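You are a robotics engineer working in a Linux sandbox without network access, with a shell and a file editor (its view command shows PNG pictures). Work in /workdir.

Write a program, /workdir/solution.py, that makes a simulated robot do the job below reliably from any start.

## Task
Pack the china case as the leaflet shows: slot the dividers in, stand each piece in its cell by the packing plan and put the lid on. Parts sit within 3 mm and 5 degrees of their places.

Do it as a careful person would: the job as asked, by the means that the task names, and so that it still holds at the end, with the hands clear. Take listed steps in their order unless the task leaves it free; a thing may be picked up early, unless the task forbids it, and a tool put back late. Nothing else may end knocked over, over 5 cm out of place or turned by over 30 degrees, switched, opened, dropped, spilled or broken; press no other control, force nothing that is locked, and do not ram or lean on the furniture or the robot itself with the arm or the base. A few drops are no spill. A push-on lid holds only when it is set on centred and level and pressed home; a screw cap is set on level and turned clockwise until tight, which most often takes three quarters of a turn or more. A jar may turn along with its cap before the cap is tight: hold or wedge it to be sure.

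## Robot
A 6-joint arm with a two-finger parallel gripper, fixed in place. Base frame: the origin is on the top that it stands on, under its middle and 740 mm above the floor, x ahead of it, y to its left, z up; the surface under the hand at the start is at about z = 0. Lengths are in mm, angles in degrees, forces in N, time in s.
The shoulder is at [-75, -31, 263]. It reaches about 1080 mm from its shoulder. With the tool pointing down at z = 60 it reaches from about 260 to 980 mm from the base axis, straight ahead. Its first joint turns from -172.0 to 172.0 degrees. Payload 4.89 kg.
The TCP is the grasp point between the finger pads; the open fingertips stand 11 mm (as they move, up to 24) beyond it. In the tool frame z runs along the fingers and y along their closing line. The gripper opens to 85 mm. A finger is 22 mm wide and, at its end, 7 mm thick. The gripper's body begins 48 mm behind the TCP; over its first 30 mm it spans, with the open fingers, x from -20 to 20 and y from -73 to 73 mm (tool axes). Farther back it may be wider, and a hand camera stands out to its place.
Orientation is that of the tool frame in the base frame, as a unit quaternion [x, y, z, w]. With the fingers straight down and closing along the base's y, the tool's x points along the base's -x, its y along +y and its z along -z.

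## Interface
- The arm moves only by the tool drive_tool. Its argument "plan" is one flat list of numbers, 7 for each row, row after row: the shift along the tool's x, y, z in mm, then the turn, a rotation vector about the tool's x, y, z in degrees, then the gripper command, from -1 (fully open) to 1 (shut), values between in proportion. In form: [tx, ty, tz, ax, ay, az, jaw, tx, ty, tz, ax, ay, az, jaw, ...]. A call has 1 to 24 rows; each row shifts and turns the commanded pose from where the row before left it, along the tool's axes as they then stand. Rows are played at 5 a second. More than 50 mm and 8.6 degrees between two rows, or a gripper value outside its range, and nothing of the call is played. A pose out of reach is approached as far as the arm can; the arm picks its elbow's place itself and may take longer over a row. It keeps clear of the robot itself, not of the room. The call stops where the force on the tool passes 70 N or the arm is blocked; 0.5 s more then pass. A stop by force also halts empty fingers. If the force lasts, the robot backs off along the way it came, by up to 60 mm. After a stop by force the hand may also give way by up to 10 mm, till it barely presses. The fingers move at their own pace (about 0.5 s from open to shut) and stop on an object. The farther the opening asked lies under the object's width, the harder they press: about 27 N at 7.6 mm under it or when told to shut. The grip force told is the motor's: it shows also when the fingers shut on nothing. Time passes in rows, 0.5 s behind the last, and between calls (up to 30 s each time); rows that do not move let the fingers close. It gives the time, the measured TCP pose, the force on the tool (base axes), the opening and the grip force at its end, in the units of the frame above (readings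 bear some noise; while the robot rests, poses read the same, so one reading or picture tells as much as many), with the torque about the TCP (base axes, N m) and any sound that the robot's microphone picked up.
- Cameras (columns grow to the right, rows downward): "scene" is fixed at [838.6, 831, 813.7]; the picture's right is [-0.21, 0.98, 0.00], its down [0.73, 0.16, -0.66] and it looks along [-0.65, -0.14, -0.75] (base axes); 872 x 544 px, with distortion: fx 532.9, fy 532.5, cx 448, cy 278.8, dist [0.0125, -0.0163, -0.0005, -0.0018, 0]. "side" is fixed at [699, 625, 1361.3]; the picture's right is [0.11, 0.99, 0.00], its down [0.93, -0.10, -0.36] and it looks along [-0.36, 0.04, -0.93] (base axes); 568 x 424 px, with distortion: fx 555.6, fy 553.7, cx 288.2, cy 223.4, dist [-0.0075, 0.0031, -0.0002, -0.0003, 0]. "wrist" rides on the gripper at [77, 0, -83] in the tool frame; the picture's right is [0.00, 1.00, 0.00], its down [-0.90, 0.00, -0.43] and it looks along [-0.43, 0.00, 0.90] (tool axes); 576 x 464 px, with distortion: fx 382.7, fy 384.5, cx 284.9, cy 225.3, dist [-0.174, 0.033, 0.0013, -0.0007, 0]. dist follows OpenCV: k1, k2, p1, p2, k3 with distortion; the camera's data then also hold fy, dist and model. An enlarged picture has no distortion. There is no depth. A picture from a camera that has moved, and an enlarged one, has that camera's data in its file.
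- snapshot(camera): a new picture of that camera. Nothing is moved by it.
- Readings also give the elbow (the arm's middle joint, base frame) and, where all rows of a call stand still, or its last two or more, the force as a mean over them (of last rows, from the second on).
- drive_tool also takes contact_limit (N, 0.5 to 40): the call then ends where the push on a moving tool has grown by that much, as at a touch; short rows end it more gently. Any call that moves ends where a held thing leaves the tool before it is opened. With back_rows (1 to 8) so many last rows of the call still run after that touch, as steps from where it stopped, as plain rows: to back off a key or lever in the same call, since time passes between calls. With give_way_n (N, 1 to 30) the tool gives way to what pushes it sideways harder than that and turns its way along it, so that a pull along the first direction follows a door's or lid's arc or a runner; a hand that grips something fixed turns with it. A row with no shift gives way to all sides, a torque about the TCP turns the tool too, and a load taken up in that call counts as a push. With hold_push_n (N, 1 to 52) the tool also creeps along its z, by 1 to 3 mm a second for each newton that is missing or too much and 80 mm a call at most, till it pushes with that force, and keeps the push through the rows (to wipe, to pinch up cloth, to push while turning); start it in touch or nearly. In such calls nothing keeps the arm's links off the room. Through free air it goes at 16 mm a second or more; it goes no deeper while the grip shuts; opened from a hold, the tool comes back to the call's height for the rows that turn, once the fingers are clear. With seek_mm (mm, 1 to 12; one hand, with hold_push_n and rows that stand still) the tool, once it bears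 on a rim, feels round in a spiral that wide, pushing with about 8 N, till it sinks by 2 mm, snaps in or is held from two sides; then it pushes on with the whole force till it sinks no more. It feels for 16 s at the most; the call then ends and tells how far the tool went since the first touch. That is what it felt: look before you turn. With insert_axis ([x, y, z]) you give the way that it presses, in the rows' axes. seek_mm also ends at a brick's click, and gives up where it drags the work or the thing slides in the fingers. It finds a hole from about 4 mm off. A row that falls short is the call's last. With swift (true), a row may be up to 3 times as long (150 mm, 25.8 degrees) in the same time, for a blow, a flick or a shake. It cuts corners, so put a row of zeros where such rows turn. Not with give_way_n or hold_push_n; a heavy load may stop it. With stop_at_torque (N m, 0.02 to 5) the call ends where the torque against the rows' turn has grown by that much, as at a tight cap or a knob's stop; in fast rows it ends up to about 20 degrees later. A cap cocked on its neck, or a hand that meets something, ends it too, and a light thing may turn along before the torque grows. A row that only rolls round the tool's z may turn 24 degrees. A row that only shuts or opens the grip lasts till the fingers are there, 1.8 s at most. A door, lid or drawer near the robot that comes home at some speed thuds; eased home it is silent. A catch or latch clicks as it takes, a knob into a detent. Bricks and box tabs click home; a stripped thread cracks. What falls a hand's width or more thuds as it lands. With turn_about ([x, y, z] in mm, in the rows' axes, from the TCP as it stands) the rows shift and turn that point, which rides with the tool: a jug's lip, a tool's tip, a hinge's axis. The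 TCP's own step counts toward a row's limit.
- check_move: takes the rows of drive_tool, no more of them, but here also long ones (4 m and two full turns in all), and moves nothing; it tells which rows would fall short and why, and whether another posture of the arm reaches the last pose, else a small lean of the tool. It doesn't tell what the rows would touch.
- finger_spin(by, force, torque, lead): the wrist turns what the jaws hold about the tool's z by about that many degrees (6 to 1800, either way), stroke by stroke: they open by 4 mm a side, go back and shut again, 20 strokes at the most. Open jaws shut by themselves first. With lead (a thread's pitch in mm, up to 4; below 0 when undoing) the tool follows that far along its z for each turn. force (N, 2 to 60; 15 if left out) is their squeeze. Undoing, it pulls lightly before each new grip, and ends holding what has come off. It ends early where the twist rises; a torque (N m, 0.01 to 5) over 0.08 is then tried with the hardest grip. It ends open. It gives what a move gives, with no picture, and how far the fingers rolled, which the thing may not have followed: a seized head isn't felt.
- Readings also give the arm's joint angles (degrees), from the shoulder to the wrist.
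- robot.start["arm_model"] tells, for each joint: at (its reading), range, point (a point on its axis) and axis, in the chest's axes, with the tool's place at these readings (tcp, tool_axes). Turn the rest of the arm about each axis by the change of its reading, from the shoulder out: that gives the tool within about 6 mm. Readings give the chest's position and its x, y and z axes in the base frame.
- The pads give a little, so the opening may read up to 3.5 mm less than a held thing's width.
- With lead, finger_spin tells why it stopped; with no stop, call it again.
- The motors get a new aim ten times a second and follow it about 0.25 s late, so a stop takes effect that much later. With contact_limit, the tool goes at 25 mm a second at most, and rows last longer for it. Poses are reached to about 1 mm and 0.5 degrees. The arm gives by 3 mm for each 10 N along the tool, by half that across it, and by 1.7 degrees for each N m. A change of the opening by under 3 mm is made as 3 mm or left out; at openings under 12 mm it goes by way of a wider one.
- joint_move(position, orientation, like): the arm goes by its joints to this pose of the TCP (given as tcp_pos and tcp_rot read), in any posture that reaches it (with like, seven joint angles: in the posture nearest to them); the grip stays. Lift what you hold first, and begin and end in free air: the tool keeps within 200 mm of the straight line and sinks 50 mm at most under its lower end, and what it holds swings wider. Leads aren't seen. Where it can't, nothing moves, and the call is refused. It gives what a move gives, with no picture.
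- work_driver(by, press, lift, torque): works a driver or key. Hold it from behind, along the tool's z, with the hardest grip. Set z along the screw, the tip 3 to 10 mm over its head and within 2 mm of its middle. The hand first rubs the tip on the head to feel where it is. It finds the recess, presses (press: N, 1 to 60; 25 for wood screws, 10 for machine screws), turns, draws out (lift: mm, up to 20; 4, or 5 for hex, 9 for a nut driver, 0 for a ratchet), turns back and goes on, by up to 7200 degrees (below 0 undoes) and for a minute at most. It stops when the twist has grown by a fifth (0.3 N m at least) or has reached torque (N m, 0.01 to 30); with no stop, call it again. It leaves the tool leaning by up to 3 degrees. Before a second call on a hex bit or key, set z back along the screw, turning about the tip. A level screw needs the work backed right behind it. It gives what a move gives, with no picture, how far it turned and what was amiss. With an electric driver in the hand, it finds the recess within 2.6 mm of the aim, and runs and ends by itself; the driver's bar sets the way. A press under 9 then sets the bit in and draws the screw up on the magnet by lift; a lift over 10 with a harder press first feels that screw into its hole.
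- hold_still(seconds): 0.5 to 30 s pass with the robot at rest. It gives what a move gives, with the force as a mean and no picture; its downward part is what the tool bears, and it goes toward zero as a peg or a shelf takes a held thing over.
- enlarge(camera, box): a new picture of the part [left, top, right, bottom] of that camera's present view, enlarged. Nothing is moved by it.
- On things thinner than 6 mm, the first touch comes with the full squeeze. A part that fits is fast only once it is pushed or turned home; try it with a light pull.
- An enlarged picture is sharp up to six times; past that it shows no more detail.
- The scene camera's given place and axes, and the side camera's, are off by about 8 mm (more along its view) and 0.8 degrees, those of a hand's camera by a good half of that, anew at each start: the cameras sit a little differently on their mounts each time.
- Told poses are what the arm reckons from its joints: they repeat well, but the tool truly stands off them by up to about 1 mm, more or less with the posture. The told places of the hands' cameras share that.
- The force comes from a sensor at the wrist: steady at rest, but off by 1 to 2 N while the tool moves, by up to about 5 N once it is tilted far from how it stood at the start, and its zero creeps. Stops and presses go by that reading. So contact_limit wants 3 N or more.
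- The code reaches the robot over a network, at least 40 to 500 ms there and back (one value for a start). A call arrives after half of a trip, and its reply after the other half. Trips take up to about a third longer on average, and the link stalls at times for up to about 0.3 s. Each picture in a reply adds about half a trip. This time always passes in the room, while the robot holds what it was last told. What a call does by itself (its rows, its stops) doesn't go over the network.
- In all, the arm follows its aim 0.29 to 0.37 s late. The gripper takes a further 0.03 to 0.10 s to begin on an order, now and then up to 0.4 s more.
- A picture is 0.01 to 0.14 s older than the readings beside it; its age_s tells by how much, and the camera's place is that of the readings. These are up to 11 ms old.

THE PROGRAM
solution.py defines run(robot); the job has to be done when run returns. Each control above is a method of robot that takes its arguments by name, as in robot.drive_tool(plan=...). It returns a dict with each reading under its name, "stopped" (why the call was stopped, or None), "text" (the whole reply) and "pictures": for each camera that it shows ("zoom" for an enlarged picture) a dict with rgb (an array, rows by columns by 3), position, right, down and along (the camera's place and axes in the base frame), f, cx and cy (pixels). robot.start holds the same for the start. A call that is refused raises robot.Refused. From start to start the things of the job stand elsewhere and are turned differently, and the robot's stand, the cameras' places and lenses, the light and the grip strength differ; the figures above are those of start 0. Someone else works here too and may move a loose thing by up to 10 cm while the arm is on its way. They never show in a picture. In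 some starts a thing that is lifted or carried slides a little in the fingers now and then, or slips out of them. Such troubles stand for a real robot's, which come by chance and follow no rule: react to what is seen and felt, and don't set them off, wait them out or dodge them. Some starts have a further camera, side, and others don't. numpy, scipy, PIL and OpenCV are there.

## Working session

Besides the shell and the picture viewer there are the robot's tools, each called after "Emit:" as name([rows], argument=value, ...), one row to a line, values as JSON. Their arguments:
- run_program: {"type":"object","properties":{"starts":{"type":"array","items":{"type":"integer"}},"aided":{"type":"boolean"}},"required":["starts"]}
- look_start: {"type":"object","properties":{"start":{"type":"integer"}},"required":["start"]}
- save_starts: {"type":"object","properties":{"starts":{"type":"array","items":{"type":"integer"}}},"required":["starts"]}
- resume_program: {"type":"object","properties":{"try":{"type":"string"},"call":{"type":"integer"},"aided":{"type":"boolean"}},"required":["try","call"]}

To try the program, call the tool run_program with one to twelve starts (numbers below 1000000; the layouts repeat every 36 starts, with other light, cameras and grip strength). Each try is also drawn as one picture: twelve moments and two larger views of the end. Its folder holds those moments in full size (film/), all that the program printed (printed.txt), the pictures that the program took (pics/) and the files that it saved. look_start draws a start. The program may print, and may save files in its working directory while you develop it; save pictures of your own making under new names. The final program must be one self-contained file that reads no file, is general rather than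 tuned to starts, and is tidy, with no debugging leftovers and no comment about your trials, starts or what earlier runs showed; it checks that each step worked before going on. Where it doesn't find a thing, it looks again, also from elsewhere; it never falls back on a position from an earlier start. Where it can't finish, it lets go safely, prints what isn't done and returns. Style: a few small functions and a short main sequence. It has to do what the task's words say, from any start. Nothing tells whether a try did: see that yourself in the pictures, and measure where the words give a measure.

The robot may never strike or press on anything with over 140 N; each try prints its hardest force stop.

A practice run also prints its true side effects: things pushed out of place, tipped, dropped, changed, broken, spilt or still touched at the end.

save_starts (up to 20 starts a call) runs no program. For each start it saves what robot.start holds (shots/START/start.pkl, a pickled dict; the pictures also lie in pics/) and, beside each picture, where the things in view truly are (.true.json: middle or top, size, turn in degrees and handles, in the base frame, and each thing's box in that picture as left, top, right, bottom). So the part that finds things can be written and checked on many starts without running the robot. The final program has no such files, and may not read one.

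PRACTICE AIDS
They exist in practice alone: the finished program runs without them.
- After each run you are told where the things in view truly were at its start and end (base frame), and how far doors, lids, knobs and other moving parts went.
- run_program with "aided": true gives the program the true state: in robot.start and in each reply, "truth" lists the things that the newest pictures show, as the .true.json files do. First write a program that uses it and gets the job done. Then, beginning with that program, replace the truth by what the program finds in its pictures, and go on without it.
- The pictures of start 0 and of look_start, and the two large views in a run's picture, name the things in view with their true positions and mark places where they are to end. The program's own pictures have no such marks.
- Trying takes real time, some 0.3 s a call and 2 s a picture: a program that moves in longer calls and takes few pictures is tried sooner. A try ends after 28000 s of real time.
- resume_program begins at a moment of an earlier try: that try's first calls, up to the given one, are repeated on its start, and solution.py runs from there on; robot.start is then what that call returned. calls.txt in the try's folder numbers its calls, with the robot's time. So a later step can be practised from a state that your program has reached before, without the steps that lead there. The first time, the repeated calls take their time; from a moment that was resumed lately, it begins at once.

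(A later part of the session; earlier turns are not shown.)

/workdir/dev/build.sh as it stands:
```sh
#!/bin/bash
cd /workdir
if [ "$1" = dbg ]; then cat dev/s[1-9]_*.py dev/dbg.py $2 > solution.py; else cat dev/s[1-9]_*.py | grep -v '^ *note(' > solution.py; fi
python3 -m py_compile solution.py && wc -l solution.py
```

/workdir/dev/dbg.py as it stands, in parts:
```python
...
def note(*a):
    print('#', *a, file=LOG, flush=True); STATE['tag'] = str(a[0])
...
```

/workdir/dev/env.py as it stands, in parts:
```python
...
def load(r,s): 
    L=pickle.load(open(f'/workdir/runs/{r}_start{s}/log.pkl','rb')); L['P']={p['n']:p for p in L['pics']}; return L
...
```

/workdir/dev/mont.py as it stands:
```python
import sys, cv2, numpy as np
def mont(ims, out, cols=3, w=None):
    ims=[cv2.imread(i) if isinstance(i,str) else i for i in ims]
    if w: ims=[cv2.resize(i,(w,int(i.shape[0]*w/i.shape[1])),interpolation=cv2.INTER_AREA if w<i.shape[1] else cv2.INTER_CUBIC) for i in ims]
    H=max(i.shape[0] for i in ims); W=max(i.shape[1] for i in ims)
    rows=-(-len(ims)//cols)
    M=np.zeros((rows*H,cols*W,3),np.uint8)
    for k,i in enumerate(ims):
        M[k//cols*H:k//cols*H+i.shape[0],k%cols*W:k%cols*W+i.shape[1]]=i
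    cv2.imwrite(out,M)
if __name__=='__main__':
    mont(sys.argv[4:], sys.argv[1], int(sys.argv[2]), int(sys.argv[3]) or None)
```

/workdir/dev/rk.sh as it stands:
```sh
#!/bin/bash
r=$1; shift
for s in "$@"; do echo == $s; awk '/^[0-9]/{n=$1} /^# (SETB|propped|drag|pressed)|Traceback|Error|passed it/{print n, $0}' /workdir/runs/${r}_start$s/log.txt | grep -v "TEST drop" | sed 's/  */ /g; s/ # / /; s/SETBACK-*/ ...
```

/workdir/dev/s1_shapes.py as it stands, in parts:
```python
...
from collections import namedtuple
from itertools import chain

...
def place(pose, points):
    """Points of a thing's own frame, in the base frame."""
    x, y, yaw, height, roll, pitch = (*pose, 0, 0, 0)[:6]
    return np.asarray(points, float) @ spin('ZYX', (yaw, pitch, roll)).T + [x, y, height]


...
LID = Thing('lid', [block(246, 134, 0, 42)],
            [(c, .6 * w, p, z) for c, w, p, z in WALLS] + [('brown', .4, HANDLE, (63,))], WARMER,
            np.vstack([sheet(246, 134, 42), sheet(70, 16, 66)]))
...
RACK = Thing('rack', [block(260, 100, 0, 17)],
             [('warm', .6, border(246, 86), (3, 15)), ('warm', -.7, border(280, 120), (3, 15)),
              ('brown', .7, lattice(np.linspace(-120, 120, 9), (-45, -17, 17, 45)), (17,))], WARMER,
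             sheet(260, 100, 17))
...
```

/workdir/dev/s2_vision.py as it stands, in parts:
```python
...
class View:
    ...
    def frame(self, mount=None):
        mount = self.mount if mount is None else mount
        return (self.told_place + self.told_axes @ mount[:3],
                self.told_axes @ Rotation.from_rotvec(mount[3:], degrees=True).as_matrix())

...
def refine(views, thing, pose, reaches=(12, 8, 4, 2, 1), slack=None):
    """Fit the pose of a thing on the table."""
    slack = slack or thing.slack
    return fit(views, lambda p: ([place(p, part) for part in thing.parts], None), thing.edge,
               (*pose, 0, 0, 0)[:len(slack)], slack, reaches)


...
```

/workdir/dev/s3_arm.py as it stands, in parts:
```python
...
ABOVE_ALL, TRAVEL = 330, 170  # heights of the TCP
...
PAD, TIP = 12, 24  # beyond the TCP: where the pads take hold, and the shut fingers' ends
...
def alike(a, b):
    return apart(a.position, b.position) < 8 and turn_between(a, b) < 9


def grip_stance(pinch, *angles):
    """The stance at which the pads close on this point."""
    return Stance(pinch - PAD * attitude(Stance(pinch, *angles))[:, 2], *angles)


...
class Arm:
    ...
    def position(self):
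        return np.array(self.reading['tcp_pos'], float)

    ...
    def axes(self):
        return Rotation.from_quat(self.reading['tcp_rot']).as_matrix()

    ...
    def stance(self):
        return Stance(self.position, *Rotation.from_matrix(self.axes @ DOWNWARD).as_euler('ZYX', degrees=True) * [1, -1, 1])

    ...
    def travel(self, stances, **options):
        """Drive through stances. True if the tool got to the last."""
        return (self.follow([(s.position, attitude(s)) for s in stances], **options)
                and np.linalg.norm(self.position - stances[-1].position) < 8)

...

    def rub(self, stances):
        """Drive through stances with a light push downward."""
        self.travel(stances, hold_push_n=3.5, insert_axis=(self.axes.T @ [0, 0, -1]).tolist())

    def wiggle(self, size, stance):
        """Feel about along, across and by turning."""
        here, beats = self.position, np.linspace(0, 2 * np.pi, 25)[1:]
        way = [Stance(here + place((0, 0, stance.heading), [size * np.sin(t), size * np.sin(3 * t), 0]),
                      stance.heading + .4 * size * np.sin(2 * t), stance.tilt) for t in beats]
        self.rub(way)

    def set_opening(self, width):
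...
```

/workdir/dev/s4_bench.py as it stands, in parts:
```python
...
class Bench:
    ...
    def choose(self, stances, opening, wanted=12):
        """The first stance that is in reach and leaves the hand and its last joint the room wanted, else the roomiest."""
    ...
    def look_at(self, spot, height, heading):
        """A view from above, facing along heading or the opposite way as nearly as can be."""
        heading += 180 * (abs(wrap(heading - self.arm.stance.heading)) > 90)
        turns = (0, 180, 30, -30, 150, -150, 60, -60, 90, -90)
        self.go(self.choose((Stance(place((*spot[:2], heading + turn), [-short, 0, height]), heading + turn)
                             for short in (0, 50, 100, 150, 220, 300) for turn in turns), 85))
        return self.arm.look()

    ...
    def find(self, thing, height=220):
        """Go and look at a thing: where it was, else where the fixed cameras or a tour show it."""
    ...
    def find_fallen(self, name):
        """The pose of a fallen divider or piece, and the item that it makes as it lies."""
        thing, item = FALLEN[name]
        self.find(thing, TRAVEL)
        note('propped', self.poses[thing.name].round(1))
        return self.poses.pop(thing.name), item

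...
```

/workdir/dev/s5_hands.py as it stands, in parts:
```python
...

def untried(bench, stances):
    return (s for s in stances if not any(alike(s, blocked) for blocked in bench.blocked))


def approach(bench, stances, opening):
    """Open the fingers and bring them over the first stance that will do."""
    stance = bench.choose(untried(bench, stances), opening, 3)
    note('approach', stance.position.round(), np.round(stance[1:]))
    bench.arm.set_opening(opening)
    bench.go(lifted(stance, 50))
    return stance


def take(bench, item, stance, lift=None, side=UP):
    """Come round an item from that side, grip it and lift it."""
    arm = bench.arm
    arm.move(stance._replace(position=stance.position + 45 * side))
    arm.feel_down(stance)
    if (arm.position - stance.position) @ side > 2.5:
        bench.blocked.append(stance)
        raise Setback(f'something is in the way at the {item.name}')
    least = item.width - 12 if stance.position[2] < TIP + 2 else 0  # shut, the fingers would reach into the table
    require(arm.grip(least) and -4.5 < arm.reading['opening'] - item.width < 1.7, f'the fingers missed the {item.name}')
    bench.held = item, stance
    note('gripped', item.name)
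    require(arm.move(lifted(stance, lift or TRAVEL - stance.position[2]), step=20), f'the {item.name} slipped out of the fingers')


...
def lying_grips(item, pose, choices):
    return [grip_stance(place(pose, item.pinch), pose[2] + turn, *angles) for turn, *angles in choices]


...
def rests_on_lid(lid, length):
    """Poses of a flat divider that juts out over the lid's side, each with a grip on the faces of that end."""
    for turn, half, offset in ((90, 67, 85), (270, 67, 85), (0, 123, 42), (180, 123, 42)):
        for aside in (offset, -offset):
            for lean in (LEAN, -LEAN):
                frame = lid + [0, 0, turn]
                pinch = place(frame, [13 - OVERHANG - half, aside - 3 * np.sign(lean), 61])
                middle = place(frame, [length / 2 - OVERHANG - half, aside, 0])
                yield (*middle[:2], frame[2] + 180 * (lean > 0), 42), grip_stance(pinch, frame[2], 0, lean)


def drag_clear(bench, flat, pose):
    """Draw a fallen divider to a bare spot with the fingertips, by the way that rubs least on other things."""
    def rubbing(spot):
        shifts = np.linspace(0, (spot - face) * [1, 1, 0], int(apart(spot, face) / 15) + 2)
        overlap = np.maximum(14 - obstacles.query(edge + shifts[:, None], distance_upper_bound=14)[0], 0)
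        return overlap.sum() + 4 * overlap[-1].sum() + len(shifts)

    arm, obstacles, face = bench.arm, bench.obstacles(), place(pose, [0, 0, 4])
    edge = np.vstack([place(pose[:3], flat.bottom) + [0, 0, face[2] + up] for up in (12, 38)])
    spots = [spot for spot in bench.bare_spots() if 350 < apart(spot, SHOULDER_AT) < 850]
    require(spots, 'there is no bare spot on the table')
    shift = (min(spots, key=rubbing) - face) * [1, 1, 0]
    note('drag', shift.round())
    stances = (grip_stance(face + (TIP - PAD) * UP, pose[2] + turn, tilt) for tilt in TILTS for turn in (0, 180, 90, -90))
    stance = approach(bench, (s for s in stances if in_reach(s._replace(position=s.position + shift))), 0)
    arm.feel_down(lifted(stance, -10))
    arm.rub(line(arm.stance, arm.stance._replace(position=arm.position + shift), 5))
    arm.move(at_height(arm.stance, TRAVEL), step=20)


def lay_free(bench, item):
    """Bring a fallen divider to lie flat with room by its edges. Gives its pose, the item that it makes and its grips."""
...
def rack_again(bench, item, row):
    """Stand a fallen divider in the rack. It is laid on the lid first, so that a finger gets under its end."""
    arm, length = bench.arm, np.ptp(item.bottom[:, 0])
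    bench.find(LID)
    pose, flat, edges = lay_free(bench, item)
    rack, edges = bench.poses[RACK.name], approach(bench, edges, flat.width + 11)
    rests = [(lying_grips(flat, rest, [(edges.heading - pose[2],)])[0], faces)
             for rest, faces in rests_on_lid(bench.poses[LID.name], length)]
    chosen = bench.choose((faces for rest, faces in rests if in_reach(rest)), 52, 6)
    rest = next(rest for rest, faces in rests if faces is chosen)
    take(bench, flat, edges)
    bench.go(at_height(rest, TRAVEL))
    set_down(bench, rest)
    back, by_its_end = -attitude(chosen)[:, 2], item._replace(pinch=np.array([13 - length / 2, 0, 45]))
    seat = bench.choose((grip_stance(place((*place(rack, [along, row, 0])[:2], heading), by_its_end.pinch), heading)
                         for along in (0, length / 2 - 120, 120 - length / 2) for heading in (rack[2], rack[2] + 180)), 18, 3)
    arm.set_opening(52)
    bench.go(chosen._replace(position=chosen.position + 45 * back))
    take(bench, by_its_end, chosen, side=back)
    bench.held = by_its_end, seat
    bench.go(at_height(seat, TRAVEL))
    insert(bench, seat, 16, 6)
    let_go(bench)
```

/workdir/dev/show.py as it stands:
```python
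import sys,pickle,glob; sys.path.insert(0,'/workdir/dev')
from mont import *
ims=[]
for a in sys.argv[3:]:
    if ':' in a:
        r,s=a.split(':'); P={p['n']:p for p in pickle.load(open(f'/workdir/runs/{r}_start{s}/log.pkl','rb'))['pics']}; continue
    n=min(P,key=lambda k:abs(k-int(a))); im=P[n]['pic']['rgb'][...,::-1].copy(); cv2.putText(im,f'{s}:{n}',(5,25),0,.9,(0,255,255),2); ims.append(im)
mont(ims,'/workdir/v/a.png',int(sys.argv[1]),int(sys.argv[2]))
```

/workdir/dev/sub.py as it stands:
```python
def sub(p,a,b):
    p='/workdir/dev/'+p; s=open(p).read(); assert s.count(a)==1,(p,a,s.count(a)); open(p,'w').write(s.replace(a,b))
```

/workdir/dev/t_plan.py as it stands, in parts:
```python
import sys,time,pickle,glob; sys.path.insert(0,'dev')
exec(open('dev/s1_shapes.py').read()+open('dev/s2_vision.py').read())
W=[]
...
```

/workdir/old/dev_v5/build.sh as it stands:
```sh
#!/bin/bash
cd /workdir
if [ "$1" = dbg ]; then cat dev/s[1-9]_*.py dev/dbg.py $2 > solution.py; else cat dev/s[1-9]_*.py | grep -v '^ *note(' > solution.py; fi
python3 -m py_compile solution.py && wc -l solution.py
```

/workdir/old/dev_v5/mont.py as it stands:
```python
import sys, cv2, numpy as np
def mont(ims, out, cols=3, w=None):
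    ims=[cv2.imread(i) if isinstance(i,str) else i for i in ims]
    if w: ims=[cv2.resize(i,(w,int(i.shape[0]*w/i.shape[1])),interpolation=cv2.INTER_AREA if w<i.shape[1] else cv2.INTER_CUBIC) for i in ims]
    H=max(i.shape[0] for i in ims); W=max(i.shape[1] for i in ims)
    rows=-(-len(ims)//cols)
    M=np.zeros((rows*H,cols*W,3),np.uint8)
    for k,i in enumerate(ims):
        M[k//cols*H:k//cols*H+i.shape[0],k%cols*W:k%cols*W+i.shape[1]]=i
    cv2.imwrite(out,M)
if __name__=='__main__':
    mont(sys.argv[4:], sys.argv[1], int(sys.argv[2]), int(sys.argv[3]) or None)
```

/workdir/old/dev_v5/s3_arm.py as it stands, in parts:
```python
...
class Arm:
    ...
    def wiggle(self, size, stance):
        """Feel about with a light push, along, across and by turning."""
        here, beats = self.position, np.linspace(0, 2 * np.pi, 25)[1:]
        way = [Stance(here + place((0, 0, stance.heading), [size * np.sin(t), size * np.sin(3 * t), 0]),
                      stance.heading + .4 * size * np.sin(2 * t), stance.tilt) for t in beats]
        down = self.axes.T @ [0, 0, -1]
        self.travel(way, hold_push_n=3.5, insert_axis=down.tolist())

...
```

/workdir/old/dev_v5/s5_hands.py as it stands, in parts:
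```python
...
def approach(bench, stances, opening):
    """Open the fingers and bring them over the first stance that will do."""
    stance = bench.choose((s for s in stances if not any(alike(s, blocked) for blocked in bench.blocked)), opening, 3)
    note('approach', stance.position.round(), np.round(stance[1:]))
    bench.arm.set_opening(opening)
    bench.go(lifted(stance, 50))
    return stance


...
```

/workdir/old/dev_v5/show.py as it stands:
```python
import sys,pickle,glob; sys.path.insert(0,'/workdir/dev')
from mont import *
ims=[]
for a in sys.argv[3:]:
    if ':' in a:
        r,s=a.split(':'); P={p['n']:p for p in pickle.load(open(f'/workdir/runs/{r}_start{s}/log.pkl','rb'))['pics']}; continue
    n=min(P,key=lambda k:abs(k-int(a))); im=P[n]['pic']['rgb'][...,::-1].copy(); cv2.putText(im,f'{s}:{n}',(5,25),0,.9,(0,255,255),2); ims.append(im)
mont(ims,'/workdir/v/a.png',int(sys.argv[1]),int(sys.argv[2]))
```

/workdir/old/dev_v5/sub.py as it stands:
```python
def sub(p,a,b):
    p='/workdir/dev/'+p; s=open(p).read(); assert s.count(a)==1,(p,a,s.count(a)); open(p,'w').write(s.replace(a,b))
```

```bash
cd /workdir; ls runs | grep -E "3026|^03[23]" | tr '\n' ' '; echo; grep -nE "SETB|propped|pin fallen|guess" runs/031_start3026/log.txt | cut -c1-150 | head -30; cat dev/dbg.py
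```

```text
031_start3026 032_start0 032_start14 032_start16 032_start2 032_start20 032_start22 032_start7 032_start9 033_start0 033_start16 033_start20 033_start22 033_start7 033_start9 
142:# SETBACK the arm was stopped on its way, or lost its load
205:# guess fallen short divider 0.48 [ 958. -281.  310.]
206:# guess fallen short divider 0.48 [ 880. -191.  305.]
209:# pin fallen short divider [-0.96 -0.56 -0.63] [ 931.9 -271.1  487. ]
212:# pin fallen short divider [-0.74 -0.74 -0.65] [ 928.7 -275.1  678.6]
214:# guess fallen short divider 0.42 [994. 109. 325.]
215:# guess fallen short divider 0.37 [826.   1. 225.]
218:# pin fallen short divider [-1.   -0.68 -0.74] [873.7 222.7 429. ]
221:# pin fallen short divider [-1.   -0.88 -0.88] [987.7 264.7 309. ]
225:# guess fallen short divider 0.37 [706. -71. 315.]
228:# guess fallen short divider 0.42 [508. 175. 135.]
229:# guess fallen short divider 0.42 [508. 283.  70.]
232:# pin fallen short divider [ 0.67 -0.73 -0.86] [507.3 174.4 133.7]
235:# guess fallen short divider 0.41 [352.  49.  55.]
236:# guess fallen short divider 0.31 [664.   7. 130.]
239:# pin fallen short divider [0.99 1.18 0.97] [506.  176.3 133.7]
243:# pin fallen short divider [ 0.69 -0.11 -0.31] [505.5 173.2 133.5]
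246:# guess fallen short divider 0.53 [ 862. -185.  305.]
247:# guess fallen short divider 0.52 [1012. -347.  145.]
250:# pin fallen short divider [0.94 1.03 0.83] [770.3 -55.6 223.4]
253:# pin fallen short divider [0.87 0.88 0.68] [775.5 -61.2 216.1]
256:# guess fallen short divider 0.47 [772. -53. 215.]
257:# guess fallen short divider 0.43 [874.  43.  55.]
260:# pin fallen short divider [0.88 0.88 0.68] [778.  -64.6 211.9]
263:# guess fallen short divider 0.58 [ 838. -155.  310.]
264:# guess fallen short divider 0.56 [ 916. -245.  125.]
265:# guess fallen short divider 0.48 [ 994. -329.  145.]
268:# pin fallen short divider [0.89 1.14 0.94] [770.2 -55.5 223.5]
271:# pin fallen short divider [0.88 0.88 0.68] [776.2 -61.3 215.6]
274:# pin fallen short divider [0.52 0.5  0.3 ] [ 918.4 -252.4  129.3]


# ---------------------------------------------------------------- development only
import pickle, time, traceback
LOG = open('log.txt', 'w'); STATE = {}
np.set_printoptions(precision=2, suppress=True, linewidth=200)
def note(*a):
    print('#', *a, file=LOG, flush=True); STATE['tag'] = str(a[0])
class Rec:
    def __init__(s, r):
        s.r = r; s.start = r.start; s.Refused = r.Refused; s.pics = []; s.n = 0; s.last = r.start; s.seen = {}
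    def __getattr__(s, name):
        def f(**k):
            x = getattr(s.r, name)(**k); s.n += 1
            if name == 'check_move':
                if 'fall short' in x['text']: print('# NO', x['text'].split('(', 1)[-1][:90], file=LOG, flush=True)
                return x
            if 'tcp_pos' in x: s.last = x
            p = np.array(s.last['tcp_pos']); A = Rotation.from_quat(s.last['tcp_rot']).as_matrix(); h = np.degrees(np.arctan2(-A[0, 1], A[1, 1]))
            held = ''
            T = [t for t in x.get('truth') or [] if 'rack' not in t['name'] and t['name'] != 'china case']
            if T and s.last['grip_force'] > 5:
                t = min(T, key=lambda t: np.linalg.norm(t['centre'] - p))
                if np.linalg.norm(t['centre'] - p) < 90: held = '| %s %s yaw %.0f tilt %s' % (t['name'], np.round(spin('z', -h) @ (t['centre'] - p), 1), wrap(t['yaw'] - h, 180), t['tilt'])
            if name == 'enlarge':
                s.pics.append(dict(n=s.n, tag=STATE.get('tag'), camera=k['camera'], pic=x['pictures']['zoom'], truth=x.get('truth'), pos=p, axes=A, opening=s.last['opening']))
                print(s.n, 'pic', k['camera'], held, file=LOG, flush=True)
            else:
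                o = ' '.join('%s=%s' % (a[:7], b) for a, b in k.items() if a != 'plan')
                snd = [l for l in x['text'].split('\n') if 'sound' in l.lower() or 'heard' in l.lower() or 'short' in l.lower()]
                print(s.n, 't%.0f' % x['clock'], 'r%d' % (len(k.get('plan', [])) // 7), o, p, 'h%.1f' % h, 'F', x['ft_force'], 'T', x['ft_torque'], 'o', x['opening'], (x['stopped'] or '')[:50], *snd, held, file=LOG, flush=True)
            return x
        return f
_run, _Bench = run, Bench
class Bench(_Bench):
    def __init__(s, r):
        super().__init__(r); STATE['bench'] = s
def run(robot):
    rec = Rec(robot); t0 = time.process_time()
    try:
        _run(rec)
    except Exception:
        traceback.print_exc(file=LOG); print('CRASH', traceback.format_exc()[-300:])
    note('cpu', round(time.process_time() - t0))
    b = STATE['bench']
    STATE['bench'].arm.look('scene'); final_report(rec)
    pickle.dump(dict(pics=rec.pics, mount=b.arm.mount, poses=b.poses), open('log.pkl', 'wb')); LOG.close()
def final_report(rec):
    T = {}
    for p in rec.pics[-1:]:
        for t in p['truth'] or []: T[(t['name'], tuple(t['centre']))] = t
    note('final', [(t['name'], t['centre'], t['yaw'], t['tilt']) for t in T.values()])
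```

```bash
cd /workdir; ls runs/031_start3026 | head; grep -n "" runs/031_start3026/calls.txt | sed -n '1,3p'; wc -l runs/031_start3026/calls.txt; cat dev/ver.py; cat dev/lg.sh
```

```text
calls.txt
film
film.png
log.pkl
log.txt
pics
printed.txt
solution.py
1:1 0.9 s drive_tool
2:2 0.9 s enlarge
3:3 1.1 s enlarge
1179 runs/031_start3026/calls.txt
import sys,glob,re,numpy as np
for d in sorted(glob.glob('/workdir/runs/%s_*'%sys.argv[1]),key=lambda d:int(d.split('start')[-1])):
    try: T=open(d+'/log.txt').read().split('\n')
    except Exception: print(d,'no log'); continue
    ev=[]; n=''
    for l in T:
        if l[:1].isdigit(): n=l.split()[0]
        if l.startswith('# SETBACK'): ev.append(n+':'+l[14:60].replace(' slipped out of the fingers',' SLIP'))
        if re.match(r'Traceback|\S*Error',l): ev.append(l[:80])
    F=[l for l in T if l.startswith('# final')]; out=''
    try:
        F=eval(F[0][8:]); case=[f for f in F if f[0]=='china case'][0]; a=np.radians(case[2]); R=np.array([[np.cos(a),np.sin(a)],[-np.sin(a),np.cos(a)]])
        loc=lambda f:R@(np.array(f[1][:2])-case[1][:2]); cells=np.array([(x,y) for x in(-84,-28,28,84) for y in(-28,28)])
        pe=[np.linalg.norm(cells-loc(f),axis=1).min() for f in F if 'cup' in f[0] or 'shaker' in f[0]]
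        de=[min(np.hypot(*(loc(f)-[x,0])) for x in(-56,0,56))+abs(f[1][2]-29) for f in F if f[0].endswith('divider')]
        lid=[f for f in F if 'lid' in f[0]][0]
        out='n%d+%d piece %.1f div %.1f lid %.1f z%.0f tilt %d'%(len(pe),len(de),max(pe),max(de),np.hypot(*loc(lid)),lid[1][2],max(f[3] for f in F if f[0]!='leaflet' and 'plan' not in f[0]))
    except Exception as e: out='?? %r'%e
    print(d.split('start')[-1],out,'|','; '.join(ev[:int(sys.argv[2]) if len(sys.argv)>2 else 6]))
#!/bin/bash
# lg.sh RUN START from to
awk -v a=$3 -v b=$4 '/^[0-9]/{n=$1} n>=a && n<=b' /workdir/runs/$1_start$2/log.txt | grep -v '^# go' | sed 's/insert_=\[[^]]*\]//; s/stopped in row/STOP/; s/: the force on the tool changed by*//; s/ T \[[^]]*\]//; s/  */ /g' | cut -c1-${5:-150}
```

```bash
cd /workdir; grep -n -A28 "^def rack_again" runs/032_start0/solution.py; grep -n -A12 "def find_fallen" runs/032_start0/solution.py; MAXL=14 dev/rk.sh 032 0 14 16 2 20 22 7 9
```

```text
1166:def rack_again(bench, item, row):
1167-    """Stand a fallen divider in the rack. It is laid on the lid first, so that a finger gets under its end."""
1168-    def edge_grip(pose, turn):
1169-        roll, pitch = np.multiply(pose[4:], np.cos(np.radians(turn)))
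1170-        return grip_stance(place(pose, flat.pinch), pose[2] + turn, -pitch, roll)
1171-
1172-    arm, rack, length = bench.arm, bench.poses[RACK.name], np.ptp(item.bottom[:, 0])
1173-    bench.find(LID)
1174-    pose, flat = bench.find_fallen(item.name)
1175-    edges = approach(bench, (edge_grip(pose, turn) for turn in (0, 180)), flat.width + 11)
1176-    rests = [(edge_grip(rest, edges.heading - pose[2]), faces) for rest, faces in rests_on_lid(bench.poses[LID.name], length)]
1177-    chosen = bench.choose((faces for rest, faces in rests if in_reach(rest)), 52, 6)
1178-    rest = next(rest for rest, faces in rests if faces is chosen)
1179-    take(bench, flat, edges)
1180-    bench.go(at_height(rest, TRAVEL))
1181-    set_down(bench, rest)
1182-    back, by_its_end = -attitude(chosen)[:, 2], item._replace(pinch=np.array([13 - length / 2, 0, 45]))
1183-    seat = bench.choose((grip_stance(place((*place(rack, [along, row, 0])[:2], heading), by_its_end.pinch), heading)
1184-                         for along in (0, length / 2 - 120, 120 - length / 2) for heading in (rack[2], rack[2] + 180)), 18, 3)
1185-    arm.set_opening(52)
1186-    bench.go(chosen._replace(position=chosen.position + 45 * back))
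1187-    take(bench, by_its_end, chosen, side=back)
1188-    bench.held = by_its_end, seat
1189-    bench.go(at_height(seat, TRAVEL))
1190-    insert(bench, seat, 16, 6)
1191-    let_go(bench)
1192-
1193-
1194-# ---------------------------------------------------------------- the job
914:    def find_fallen(self, name):
915-        """The pose of a fallen divider or piece, and the item that it makes as it lies."""
916-        thing, item = FALLEN[name]
917-        view = self.find(thing, TRAVEL)
918-        pose = self.poses.pop(thing.name)
919-        if len(pose) > 3:  # it takes a second view to tell how it is propped up
920-            pose = refine([view, self.look_at(pose, TRAVEL, pose[2])], thing, pose)[0]
921-            note('propped', pose.round(1))
922-            pose[3:] *= pose[3] > 4
923-        return pose, item
924-
925-    def note_pieces(self, view):
926-        """Add the pieces that this view shows standing on the table, or in a cell that isn't packed yet."""
== 0
93 truth [('l', [11, 82, 13], 19, 101)];135 at [-136 534 65 11 -11 3];211 pressed -0;241 truth [('s', [-37, 73, 13], -30, 102)];276 truth [('s', [-37, 75, 13], -30, 102), ('s', [22, 1, 19], 29, 90)];323 pressed -0;368 at [-164 493 17 11 -12 -7];379  the short divider slipped out of the fingers;422 at [-167 508 35 1 3 -0];431  something is in the way at the short divider;474 at [-166 508 35 1 2 -0];486  the arm was stopped on its way, or lost its load;529 at [-104 551 208 10 16 5];600 at [-34 408 229 1 -6 -0];
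== 14
89 truth [('l', [-51, 90, 2], 9, 90)];120 at [497 24 166 3 -5 -0];193 pressed -0;224 truth [('s', [-68, 13, 49], -10, 90), ('s', [-73, 35, 26], 0, 9)];283 at [952 -68 56 51 -54 -36];283  the hand cannot get there;414  the fallen short divider is not to be seen;544  the fallen short divider is not to be seen;670  the fallen short divider is not to be seen;725 at [947 -65 52 53 6 -11];725  the hand cannot get there;781 at [947 -65 52 52 6 -11];789  something is in the way at the short divider;
== 16
85 truth [('l', [-30, 57, 16], 17, 105), ('s', [1, -6, 26], 0, 9)];117 at [ 871 -461 172 15 -14 4];117  the hand cannot get there;153 at [ 871 -461 532 14 -14 4];153  the hand cannot get there;189 at [ 871 -461 532 15 -14 4];189  the hand cannot get there;224 at [ 871 -461 172 15 -14 4];224  the hand cannot get there;259 at [ 871 -461 172 14 -14 4];259  the hand cannot get there;295 at [ 871 -461 172 15 -14 4];295  the hand cannot get there;
== 2
85 truth [('l', [-32, 16, 29], 0, 56), ('s', [73, 37, 26], 0, 9), ('s';176  the fallen long divider is not to be seen;270  the fallen long divider is not to be seen;353  the fallen long divider is not to be seen;440  the fallen long divider is not to be seen;539  the fallen long divider is not to be seen;626  the fallen long divider is not to be seen;
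== 20
85 truth [('l', [44, -77, 12], -10, 75), ('s', [-1, 2, 26], 0, 9)];116 at [493 186 125 10 14 2];194 pressed -0;224 truth [('s', [-180, 26, 11], -27, 94), ('s', [-1, 3, 26], 0, 9)];260 truth [('s', [-180, 26, 11], -26, 94), ('s', [-75, 42, 26], 0, 9),;308 pressed -0;343 at [582 -41 289 11 -6 8];353  the fingers missed the short divider;386 at [428 64 60 18 -1 -15];395 395 t505 r1 [424 59 43] h59 F [-1, -0, -1] T [0, -0, -0] o 0 stopp;395  the fingers missed the short divider;471 at [424 65 421 18 -0 -14];480 480 t585 r1 [420 60 43] h61 F [-0, -0, -0] T [0, -0, -0] o 0 stopp;480  the fingers missed the short divider;
== 22
91 truth [('l', [-73, 99, 2], 2, 90), ('s', [-74, 38, 26], 1, 9)];122 at [800 315 32 0 2 0];195 pressed -0;224 truth [('s', [-84, 112, 2], 88, 90)];259 truth [('s', [-83, 118, 2], 88, 90), ('s', [6, -57, 18], 44, 97)];308 pressed 0;337 at [949 225 256 17 -12 6];337  the hand cannot get there;373 at [949 225 256 16 -11 6];373  the hand cannot get there;410 at [779 325 119 2 3 -0 ];499 at [953 223 255 17 -5 -0];499  the hand cannot get there;557 at [952 222 255 18 -4 -0];
== 7
87 truth [('l', [-11, -92, 2], -10, 90)];118 at [527 191 308 2 1 0];127  something is in the way at the long divider;159 at [526 192 308 2 -2 -0];168  something is in the way at the long divider;201 at [526 192 309 2 3 -0];201  the hand cannot get there;232 at [527 191 309 1 -3 0];232  the hand cannot get there;265 at [526 192 309 1 3 -0 ];265  the hand cannot get there;297 at [527 192 309 1 -2 0];297  the hand cannot get there;
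== 9
86 truth [('l', [28, 100, 2], 15, 90), ('s', [75, 31, 26], 0, 8), ('s';118 at [380 84 317 2 4 -0];192 pressed -0;223 truth [('s', [-10, 21, 36], 25, 64), ('s', [-74, 37, 26], 1, 9), (;260 truth [('s', [-18, 31, 19], 0, 90), ('s', [43, -62, 15], 32, 103)];309 pressed -0;343 at [502 185 336 12 -13 8];343  the hand cannot get there;383 at [502 185 336 13 -13 8];383  the hand cannot get there;425 at [502 185 336 15 -12 8];425  the hand cannot get there;467 at [502 185 336 13 -13 8];467  the hand cannot get there;
```

```bash
cd /workdir; cat > /tmp/ed.py <<'EOF'
exec(open('/workdir/dev/sub.py').read())
import re
s=open('/workdir/dev/s5_hands.py').read()
a=s.index('def drag_clear'); b=s.index('def rack_again')
s=s[:a]+s[b:]
open('/workdir/dev/s5_hands.py','w').write(s)
sub('s5_hands.py','''def untried(bench, stances):
    return (s for s in stances if not any(alike(s, blocked) for blocked in bench.blocked))


''','')
sub('s5_hands.py','bench.choose(untried(bench, stances), opening, 3)','bench.choose((s for s in stances if not any(alike(s, blocked) for blocked in bench.blocked)), opening, 3)')
sub('s5_hands.py','''    least = item.width - 12 if stance.position[2] < TIP + 2 else 0  # shut, the fingers would reach into the table
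''','''    least = item.width - 12 if item.pinch[2] < TIP else 0  # shut, the fingers would reach into what it lies on
''')
sub('s5_hands.py','''                yield (*middle[:2], frame[2] + 180 * (lean > 0), 42), grip_stance(pinch, frame[2], 0, lean)
''','''                yield (*middle[:2], frame[2] + 180 * (lean > 0), 42, 0, 0), grip_stance(pinch, frame[2], 0, lean)


def edge_grip(flat, pose, turn, off):
    """The grip across a fallen divider's long edges, square to its face and this far from its middle."""
    roll, pitch = np.multiply(pose[4:], np.cos(np.radians(turn)))
    return grip_stance(place(pose, flat.pinch + [off, 0, 0]), pose[2] + turn, -pitch, roll)
''')
sub('s5_hands.py','''    pose, flat, edges = lay_free(bench, item)
    rack, edges = bench.poses[RACK.name], approach(bench, edges, flat.width + 11)
    rests = [(lying_grips(flat, rest, [(edges.heading - pose[2],)])[0], faces)
             for rest, faces in rests_on_lid(bench.poses[LID.name], length)]
''','''    pose, flat = bench.find_fallen(item.name)
    ways = [(way, edge_grip(flat, pose, *way)) for way in product((0, 180), (0, 22, -22, 40, -40))]
    rack, edges = bench.poses[RACK.name], approach(bench, (stance for _, stance in ways), flat.width + 11)
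    way = next(way for way, stance in ways if stance is edges)
    rests = [(edge_grip(flat, rest, *way), faces) for rest, faces in rests_on_lid(bench.poses[LID.name], length)]
''')
sub('s1_shapes.py','from itertools import chain','from itertools import chain, product')
sub('s3_arm.py','''    def rub(self, stances):
        """Drive through stances with a light push downward."""
        self.travel(stances, hold_push_n=3.5, insert_axis=(self.axes.T @ [0, 0, -1]).tolist())

''','')
sub('s3_arm.py','"""Feel about along, across and by turning."""','"""Feel about with a light push, along, across and by turning."""')
sub('s3_arm.py','        self.rub(way)\n','        self.travel(way, hold_push_n=3.5, insert_axis=(self.axes.T @ [0, 0, -1]).tolist())\n')
sub('s4_bench.py','''        self.find(thing, TRAVEL)
        note('propped', self.poses[thing.name].round(1))
        return self.poses.pop(thing.name), item
''','''        view = self.find(thing, TRAVEL)
        pose = self.poses.pop(thing.name)
        if len(pose) > 3:  # it takes a second view to tell whether it is propped up, and how
            pose = refine([view, self.look_at(pose, TRAVEL, pose[2])], thing, pose)[0]
            note('propped', pose.round(1))
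            pose[3:] *= pose[3] > 5
        return pose, item
''')
EOF
python3 /tmp/ed.py; grep "^# final" runs/031_start3026/log.txt | tr ')' '\n' | grep -iE "divider|rack"; dev/lg.sh 031 3026 135 143 170
```

```text
, ('long divider', [501.0, -252.0, 29.0], -137.0, 0
, ('short divider', [542.0, -214.0, 29.0], 133.0, 0
, ('short divider', [501.0, -252.0, 29.0], 133.0, 0
, ('short divider', [369.0, 42.0, 19.0], 41.0, 90
135 t169 r6 [ 554.4 -226.8 170.2] h-46.9 F [-0.4, -0.6, -0.3] o 14.0 
136 t170 r1 [ 554.5 -226.8 170.3] h-46.9 F [-0.2, -0.5, -0.1] o 0.0 
139 t171 r1 [ 553.6 -225.1 169.4] h-46.9 F [0.3, -0.8, 0.0] o 0.0 
140 t172 r2 [ 552.5 -224.6 119. ] h-46.9 F [-0.2, 0.0, 0.0] o 0.0 
141 t175 r8 contact=8 [ 553.2 -225. 79.9] h-47.4 F [0.0, -0.5, 0.5] o 0.0 | short divider [-15. -0.1 -50.9] yaw 0 tilt 0
142 t178 r10 contact=10 [ 553.3 -224.8 73. ] h-46.9 F [0.6, 0.1, 0.7] o 0.0 STOP 10 | short divider [-14.2 0.6 -44. ] yaw -0 tilt 0
143 t179 r5 [ 553. -225.5 169.6] h-47.4 F [0.0, -0.3, -0.3] o 0.0 
# pressed -1.0
```

```bash
cd /workdir; python3 - <<'EOF'
exec(open('/workdir/dev/sub.py').read())
sub('s4_bench.py','''            pose[3:] *= pose[3] > 5
''','''            pose[3:] = pose[3:] - (2, 0, 0) if pose[3] > 5 else 0  # blurred, it seems a little nearer than it is
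''')
EOF
dev/build.sh dbg
```

```text
1442 solution.py
```

Emit:
run_program(starts=[3026], aided=true)

```text
start 3026: the program ran to its end; ended at 829 s after 703 calls; force stops 0; side effects: none; picture: runs/034_start3026/film.png
truly, at the start (base frame, mm): china case middle [503.0, -250.0, 25.0], turned -138.0 degrees; long divider middle [470.0, 36.0, 26.0], turned -64.0 degrees; short divider middle [375.0, 70.0, 26.0], turned -64.0 degrees; short divider middle [440.0, -61.0, 26.0], turned -64.0 degrees; short divider middle [439.0, 20.0, 26.0], turned -64.0 degrees; egg cup middle [656.0, -286.0, 31.0], turned 64.0 degrees; egg cup middle [652.0, -556.0, 31.0], turned 36.0 degrees; egg cup middle [554.0, -402.0, 31.0], turned 121.0 degrees; egg cup middle [837.0, -555.0, 31.0], turned 27.0 degrees; cordial cup middle [611.0, -507.0, 32.0], turned -47.0 degrees; cordial cup middle [896.0, -451.0, 32.0], turned -5.0 degrees; salt shaker middle [796.0, -443.0, 33.0], turned -133.0 degrees; pepper shaker middle [713.0, -217.0, 33.0], turned -24.0 degrees; china case lid middle [264.0, -170.0, 33.0], turned -38.0 degrees; leaflet middle [672.0, 110.0, 133.0], turned -47.0 degrees; divider rack middle [439.0, 20.0, 9.0], turned -64.0 degrees
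truly, at the end (base frame, mm): china case middle [498.0, -258.0, 25.0], turned -136.0 degrees; long divider middle [497.0, -257.0, 29.0], turned -136.0 degrees; short divider middle [538.0, -219.0, 29.0], turned 134.0 degrees; short divider middle [457.0, -296.0, 29.0], turned 134.0 degrees; short divider middle [497.0, -258.0, 29.0], turned 134.0 degrees; egg cup middle [456.0, -337.0, 39.0], turned 18.0 degrees; egg cup middle [576.0, -219.0, 39.0], turned -9.0 degrees; egg cup middle [495.0, -298.0, 39.0], turned 166.0 degrees; egg cup middle [498.0, -219.0, 39.0], turned 6.0 degrees; cordial cup middle [457.0, -257.0, 40.0], turned -91.0 degrees; cordial cup middle [537.0, -179.0, 40.0], turned 19.0 degrees; salt shaker middle [418.0, -297.0, 41.0], turned -178.0 degrees; pepper shaker middle [536.0, -258.0, 41.0], turned 21.0 degrees; china case lid middle [497.0, -258.0, 73.0], turned 44.0 degrees; divider rack middle [435.0, 18.0, 9.0], turned -64.0 degrees
```

```bash
cd /workdir; python3 dev/ver.py 034; grep -E "propped|SETB|pin fallen" runs/034_start3026/log.txt | cut -c1-140
```

```text
3026 n8+4 piece 2.3 div 1.4 lid 1.0 z73 tilt 0 | 207:short divider SLIP; 232:thing is in the way at the short divider; 256:thing is in the way at the short divider; 299:short divider does not go into its slots
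# SETBACK the short divider slipped out of the fingers
# SETBACK something is in the way at the short divider
# SETBACK something is in the way at the short divider
# SETBACK the short divider does not go into its slots
```

```bash
cd /workdir; dev/lg.sh 034 3026 200 320 165 | grep -vE "^# (NO|WARN)" | head -120
```

```text
200 t255 r1 [435.2 18.6 220.9] h27.4 F [-0.7, -0.2, 0.0] o 19.6 
202 t258 r13 [429.5 -46. 170. ] h117.6 F [-0.1, -0.1, 0.4] o 19.6 
203 t260 r3 [429.2 -45.8 97.9] h117.0 F [-0.5, -0.3, -0.2] o 19.6 
204 t260 r1 [430.3 -45.8 93.5] h117.5 F [0.7, -0.9, -0.2] o 19.6 
205 t263 r10 contact=4 [429.8 -46.2 48.1] h117.5 F [-0.3, -0.7, 0.4] o 19.6 
206 t264 r1 [429.8 -46.1 48.2] h117.5 F [-1.0, -1.0, 0.0] o 3.9 | short divider [-17.5 -1.3 -22.2] yaw -0 tilt 0
# gripped short divider
207 t266 r7 [429.3 -46.7 152.4] h117.0 F [0.3, -0.5, -0.7] o 0.0 STOP 7: the held thing left the tool; th 
# SETBACK the short divider slipped out of the fingers
208 t267 r1 [429.3 -46.7 152.4] h117.0 F [0.6, 0.8, -0.6] o 0.0 
209 t268 r1 [429.3 -46.7 152.4] h117.0 F [0.5, 0.3, -0.7] o 14.0 
210 t269 r1 [429.2 -46.3 170. ] h117.0 F [-0.6, 0.1, -0.6] o 14.0 
211 t270 r1 [429.4 -46.4 170.2] h117.0 F [0.0, 0.3, -0.5] o 85.1 
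214 t272 r4 [429.3 -46.5 280.4] h117.0 F [0.6, -0.7, -0.5] o 85.1 
215 pic wrist 
216 t273 r1 [429.3 -46.5 279.9] h117.0 F [0.4, -0.9, -0.5] o 85.1 
219 t279 r22 [ 496.6 -254.6 219.7] h-46.2 F [-0.1, -0.3, 0.0] o 85.1 
220 pic wrist 
# pin case [1.95 1.95 1.95] [ 496.5 -254.7 223.7]
221 t280 r1 [ 496.7 -254.5 219.7] h-46.2 F [-0.3, -0.3, -0.1] o 85.1 
224 t283 r10 [435. 18.6 221. ] h27.1 F [1.0, -1.4, 0.3] o 85.1 
225 pic wrist 
# pin rack [2.27 2.27 2.27] [436. 18.2 117.2]
# approach [439. -70. 47.] [297. 20. 0.]
227 t284 r1 [435.3 18.1 221. ] h27.4 F [0.4, -0.7, 0.5] o 19.6 
229 t288 r15 [439.2 -71. 170.7] h-62.9 F [-0.4, -1.4, -0.3] o 19.6 
230 t289 r3 [437.9 -70. 96.9] h-62.5 F [-0.1, -1.6, -0.7] o 19.6 
231 t290 r1 [438.9 -70.6 92.8] h-62.8 F [-0.1, -1.5, -0.3] o 19.6 
232 t292 r10 contact=4 [439.1 -70.4 70.6] h-62.5 F [0.0, -2.1, -0.5] o 19.6 STOP 7 
# SETBACK something is in the way at the short divider
233 t293 r1 [439.2 -70.4 70.6] h-62.5 F [0.1, -2.0, -0.8] o 33.6 
234 t295 r5 [438.8 -69.3 170. ] h-62.5 F [-0.1, -2.0, -0.8] o 33.6 
235 t296 r1 [438.9 -69.7 169.7] h-62.3 F [-0.2, -1.6, -0.9] o 85.1 
238 t298 r4 [439.2 -69.6 280.8] h-62.4 F [0.2, -1.3, -0.7] o 85.1 
239 pic wrist 
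240 t299 r1 [439.4 -69.8 280.3] h-62.4 F [0.4, -1.3, -0.8] o 85.1 
243 t301 r6 [ 496.1 -255.2 219.2] h-46.7 F [-0.2, 0.3, 0.3] o 85.1 
244 pic wrist 
# pin case [1.89 1.89 1.89] [ 496.4 -254.3 223.7]
245 t302 r1 [ 496.1 -254.8 219.3] h-46.7 F [-0.2, 0.2, 0.2] o 85.1 
248 t305 r10 [434.3 17.7 219.8] h27.5 F [-0.2, 0.1, 0.1] o 85.1 
249 pic wrist 
# pin rack [2.27 2.27 2.27] [436. 18.2 117.3]
# approach [442. -78. 47.] [298. -20. 0.]
251 t307 r1 [434.5 17.2 219.8] h27.3 F [-0.2, 0.0, 0.1] o 19.6 
253 t310 r15 [442.5 -77.2 170. ] h-62.4 F [-0.1, 1.0, -0.2] o 19.6 
254 t312 r3 [442.6 -77.9 96.6] h-62.4 F [0.5, 1.0, -0.1] o 19.6 
255 t312 r1 [442.4 -77.9 92.8] h-62.4 F [0.3, 1.2, 0.2] o 19.6 
256 t314 r10 contact=4 [442.6 -78.5 70. ] h-62.4 F [1.1, 0.6, 0.4] o 19.6 STOP 7 
# SETBACK something is in the way at the short divider
257 t316 r1 [442.6 -78.5 70. ] h-62.4 F [1.1, 0.4, 0.0] o 33.6 
258 t318 r6 [442. -78.4 170.3] h-62.4 F [0.8, 2.1, 0.0] o 33.6 
259 t319 r1 [442. -78.4 170.1] h-62.3 F [0.6, 2.1, -0.2] o 85.1 
262 t321 r4 [442.4 -78.3 280.3] h-62.5 F [0.7, -0.7, -0.2] o 85.1 
263 pic wrist 
264 t322 r1 [442.7 -79.3 279.9] h-62.5 F [0.0, -0.3, 0.1] o 85.1 
267 t324 r6 [ 496.9 -254.9 220.4] h-46.4 F [0.7, -0.3, -0.1] o 85.1 
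268 pic wrist 
# pin case [1.95 1.95 1.95] [ 496.3 -254.3 223.7]
269 t325 r1 [ 496.5 -254.4 220.7] h-46.4 F [0.6, -0.6, -0.1] o 85.1 
272 t328 r10 [435.7 18.2 220.1] h27.4 F [0.3, -0.9, 0.2] o 85.1 
273 pic wrist 
# pin rack [2.27 2.27 2.27] [435.8 18. 117.3]
# approach [426. -44. 47.] [116. 20. 0.]
275 t330 r1 [435.8 18.2 220. ] h27.3 F [0.2, -0.8, 0.1] o 19.6 
277 t333 r15 [426.1 -44.2 169.6] h115.9 F [1.1, 1.6, 0.4] o 19.6 
278 t334 r3 [425.7 -43.8 97.2] h116.0 F [0.8, 0.9, 0.0] o 19.6 
279 t335 r1 [425.3 -44. 92.7] h115.9 F [0.4, 1.2, 0.0] o 19.6 
280 t338 r10 contact=4 [426.1 -44.2 46.5] h116.0 F [0.9, 0.7, -0.1] o 19.6 
281 t339 r1 [426.1 -44.3 46.5] h116.0 F [0.4, 1.4, 0.4] o 3.9 | short divider [-13.5 -1.1 -20.5] yaw 0 tilt 0
# gripped short divider
282 t341 r7 [426.2 -43.3 169.9] h115.5 F [-0.1, 0.6, -0.2] o 3.9 | short divider [-14.4 -0.7 -19.9] yaw -1 tilt 1
286 t346 r22 [ 427.1 -223.2 169.8] h-46.2 F [-0.1, -1.6, 0.0] o 3.9 | short divider [-13.7 0.5 -20.8] yaw 0 tilt 0
287 pic wrist | short divider [-13.7 0.5 -20.8] yaw 0 tilt 0
# still [0.2 0.32 0.03] [0.91]
# slid short divider [-3.8 -0. 0. -0. ] 0.73 20
289 t348 r3 [ 468.4 -306.1 169.1] h-46.1 F [-0.6, -1.6, 1.1] o 3.9 | short divider [-13.8 0.2 -20.1] yaw 0 tilt 1
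290 t351 r13 contact=4 [ 468.9 -305.7 105.1] h-46.7 F [0.2, -1.5, -0.8] o 3.9 | short divider [-13.2 0.2 -20.1] yaw -0 tilt 1
291 t352 r2 [ 468.5 -307. 103.6] h-46.1 F [-0.2, -1.4, -0.3] o 3.9 | short divider [-13.1 0.8 -20.6] yaw 0 tilt 0
292 t354 r2 [ 468.8 -306.7 104.5] h-46.4 F [-0.2, -1.9, -0.3] o 3.9 | short divider [-13.1 0.3 -20.5] yaw 0 tilt 0
293 t356 r24 contact=3 [ 468.7 -306. 91.1] h-46.4 F [-0.3, -1.6, 0.6] o 3.9 STOP 9 | short divider [-13.2 0.6 -20.1] yaw 0 tilt 0
294 t361 r24 hold_pu=3.5 [ 467.9 -304.9 89.9] h-46.5 F [-4.5, 2.7, 5.6] o 3.9 | short divider [-13.3 0.4 -19.9] yaw 1 tilt 1
295 t362 r21 contact=3 [ 467.9 -305.1 89.9] h-46.3 F [-0.7, 0.8, 1.8] o 3.9 STOP 3 | short divider [-13.5 0.5 -19.9] yaw 0 tilt 0
# wiggled 1 39.6
296 t368 r24 hold_pu=3.5 [ 468.1 -305.8 89.4] h-46.2 F [-2.8, -0.7, 2.8] o 3.9 | short divider [-13.4 0.2 -20.4] yaw 0 tilt 1
297 t369 r21 contact=3 [ 468.1 -305.7 89.3] h-46.0 F [0.3, -1.4, 0.4] o 3.9 STOP 2 | short divider [-13.3 0.2 -20.3] yaw -0 tilt 1
# wiggled 1.6 39.0
298 t374 r24 hold_pu=3.5 [ 467.5 -305.5 83.2] h-46.6 F [-2.9, -0.8, -0.2] o 3.9 | short divider [-13.4 -0.4 -20.2] yaw 1 tilt 0
299 t376 r18 contact=3 [ 468.2 -305.8 83.2] h-46.5 F [-0.3, -2.0, -0.7] o 3.9 STOP 3 | short divider [-13.4 0.1 -20.2] yaw 1 tilt 0
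# wiggled 2.4 32.9
# seated 32.9
# SETBACK the short divider does not go into its slots
300 t376 r1 [ 468.1 -305.7 83.1] h-46.5 F [-0.2, -2.0, -0.5] o 3.9 | short divider [-13.3 0.1 -20.1] yaw 1 tilt 0
301 t379 r9 [ 468.3 -305.7 170.3] h-46.5 F [-0.5, -1.2, -1.0] o 3.9 | short divider [-13.4 -0.1 -20.3] yaw 1 tilt 0
303 t384 r22 [425.2 -44.7 169.8] h116.2 F [1.9, -0.1, 0.3] o 3.9 | short divider [-14. -0.7 -20.8] yaw -0 tilt 1
304 t389 r20 contact=4 [425.7 -45.3 71.9] h115.6 F [0.7, 1.0, 0.4] o 3.9 | short divider [-14.6 -1.1 -20.9] yaw -1 tilt 0
305 t390 r2 [425.1 -43.9 71.3] h115.8 F [0.8, 1.2, 0.1] o 3.9 | short divider [-13.9 -0.9 -20.3] yaw 0 tilt 0
306 t391 r2 [426.5 -44.1 71.5] h115.9 F [0.3, 0.6, -0.1] o 3.9 | short divider [-14.9 -1.1 -20.5] yaw 0 tilt 0
307 t394 r14 contact=3 [425.8 -43.5 46.2] h115.9 F [0.9, 1.0, 0.1] o 3.9 STOP 14 | short divider [-14.4 -1. -20.2] yaw 0 tilt 1
# seated -1.1
308 t396 r1 contact=6 [426. -44.2 46.4] h116.0 F [0.6, 1.8, 0.4] o 3.9 STOP 1 | short divider [-13.7 -1.1 -20.4] yaw 0 tilt 0
309 t397 r1 [426. -44.2 46.3] h116.0 F [0.4, 1.8, 0.0] o 17.9 
310 t399 r7 [426.3 -43.9 169.9] h115.9 F [1.0, 0.1, -0.1] o 17.9 
311 t400 r1 [426.4 -43.9 169.7] h116.0 F [1.1, 0.2, 0.0] o 85.1 
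314 t402 r4 [425.2 -43.1 281.1] h115.9 F [0.5, -0.6, -0.3] o 85.1 
315 pic wrist 
316 t403 r1 [425.1 -43.5 280.2] h115.9 F [0.4, -0.9, 0.1] o 85.1 
319 t408 r22 [ 497.2 -255. 221.5] h-46.4 F [1.2, 0.1, 0.7] o 85.1 
320 pic wrist 
# pin case [2. 2. 2.] [ 497. -257.6 224.1]
```

```bash
cd /workdir; python3 dev/show.py 2 700 034:3026 225 287; python3 - <<'EOF'
import pickle,numpy as np
L=pickle.load(open('/workdir/runs/034_start3026/log.pkl','rb'))
for p in L['pics']:
    if p['n'] in (225,249,273):
        print(p['n'],[(t['name'][:5],t['centre'],t['yaw'],t['tilt']) for t in p['truth'] if 'divider' in t['name'] and t['centre'][1]>-150])
EOF
```

```text
225 [('short', [438.0, -54.0, 26.0], -63.0, 9), ('divid', [437.0, 20.0, 9.0], -63.0, 0)]
249 [('short', [438.0, -54.0, 26.0], -63.0, 9), ('divid', [437.0, 20.0, 9.0], -63.0, 0)]
273 [('short', [438.0, -54.0, 26.0], -63.0, 9), ('divid', [437.0, 20.0, 9.0], -63.0, 0)]
```

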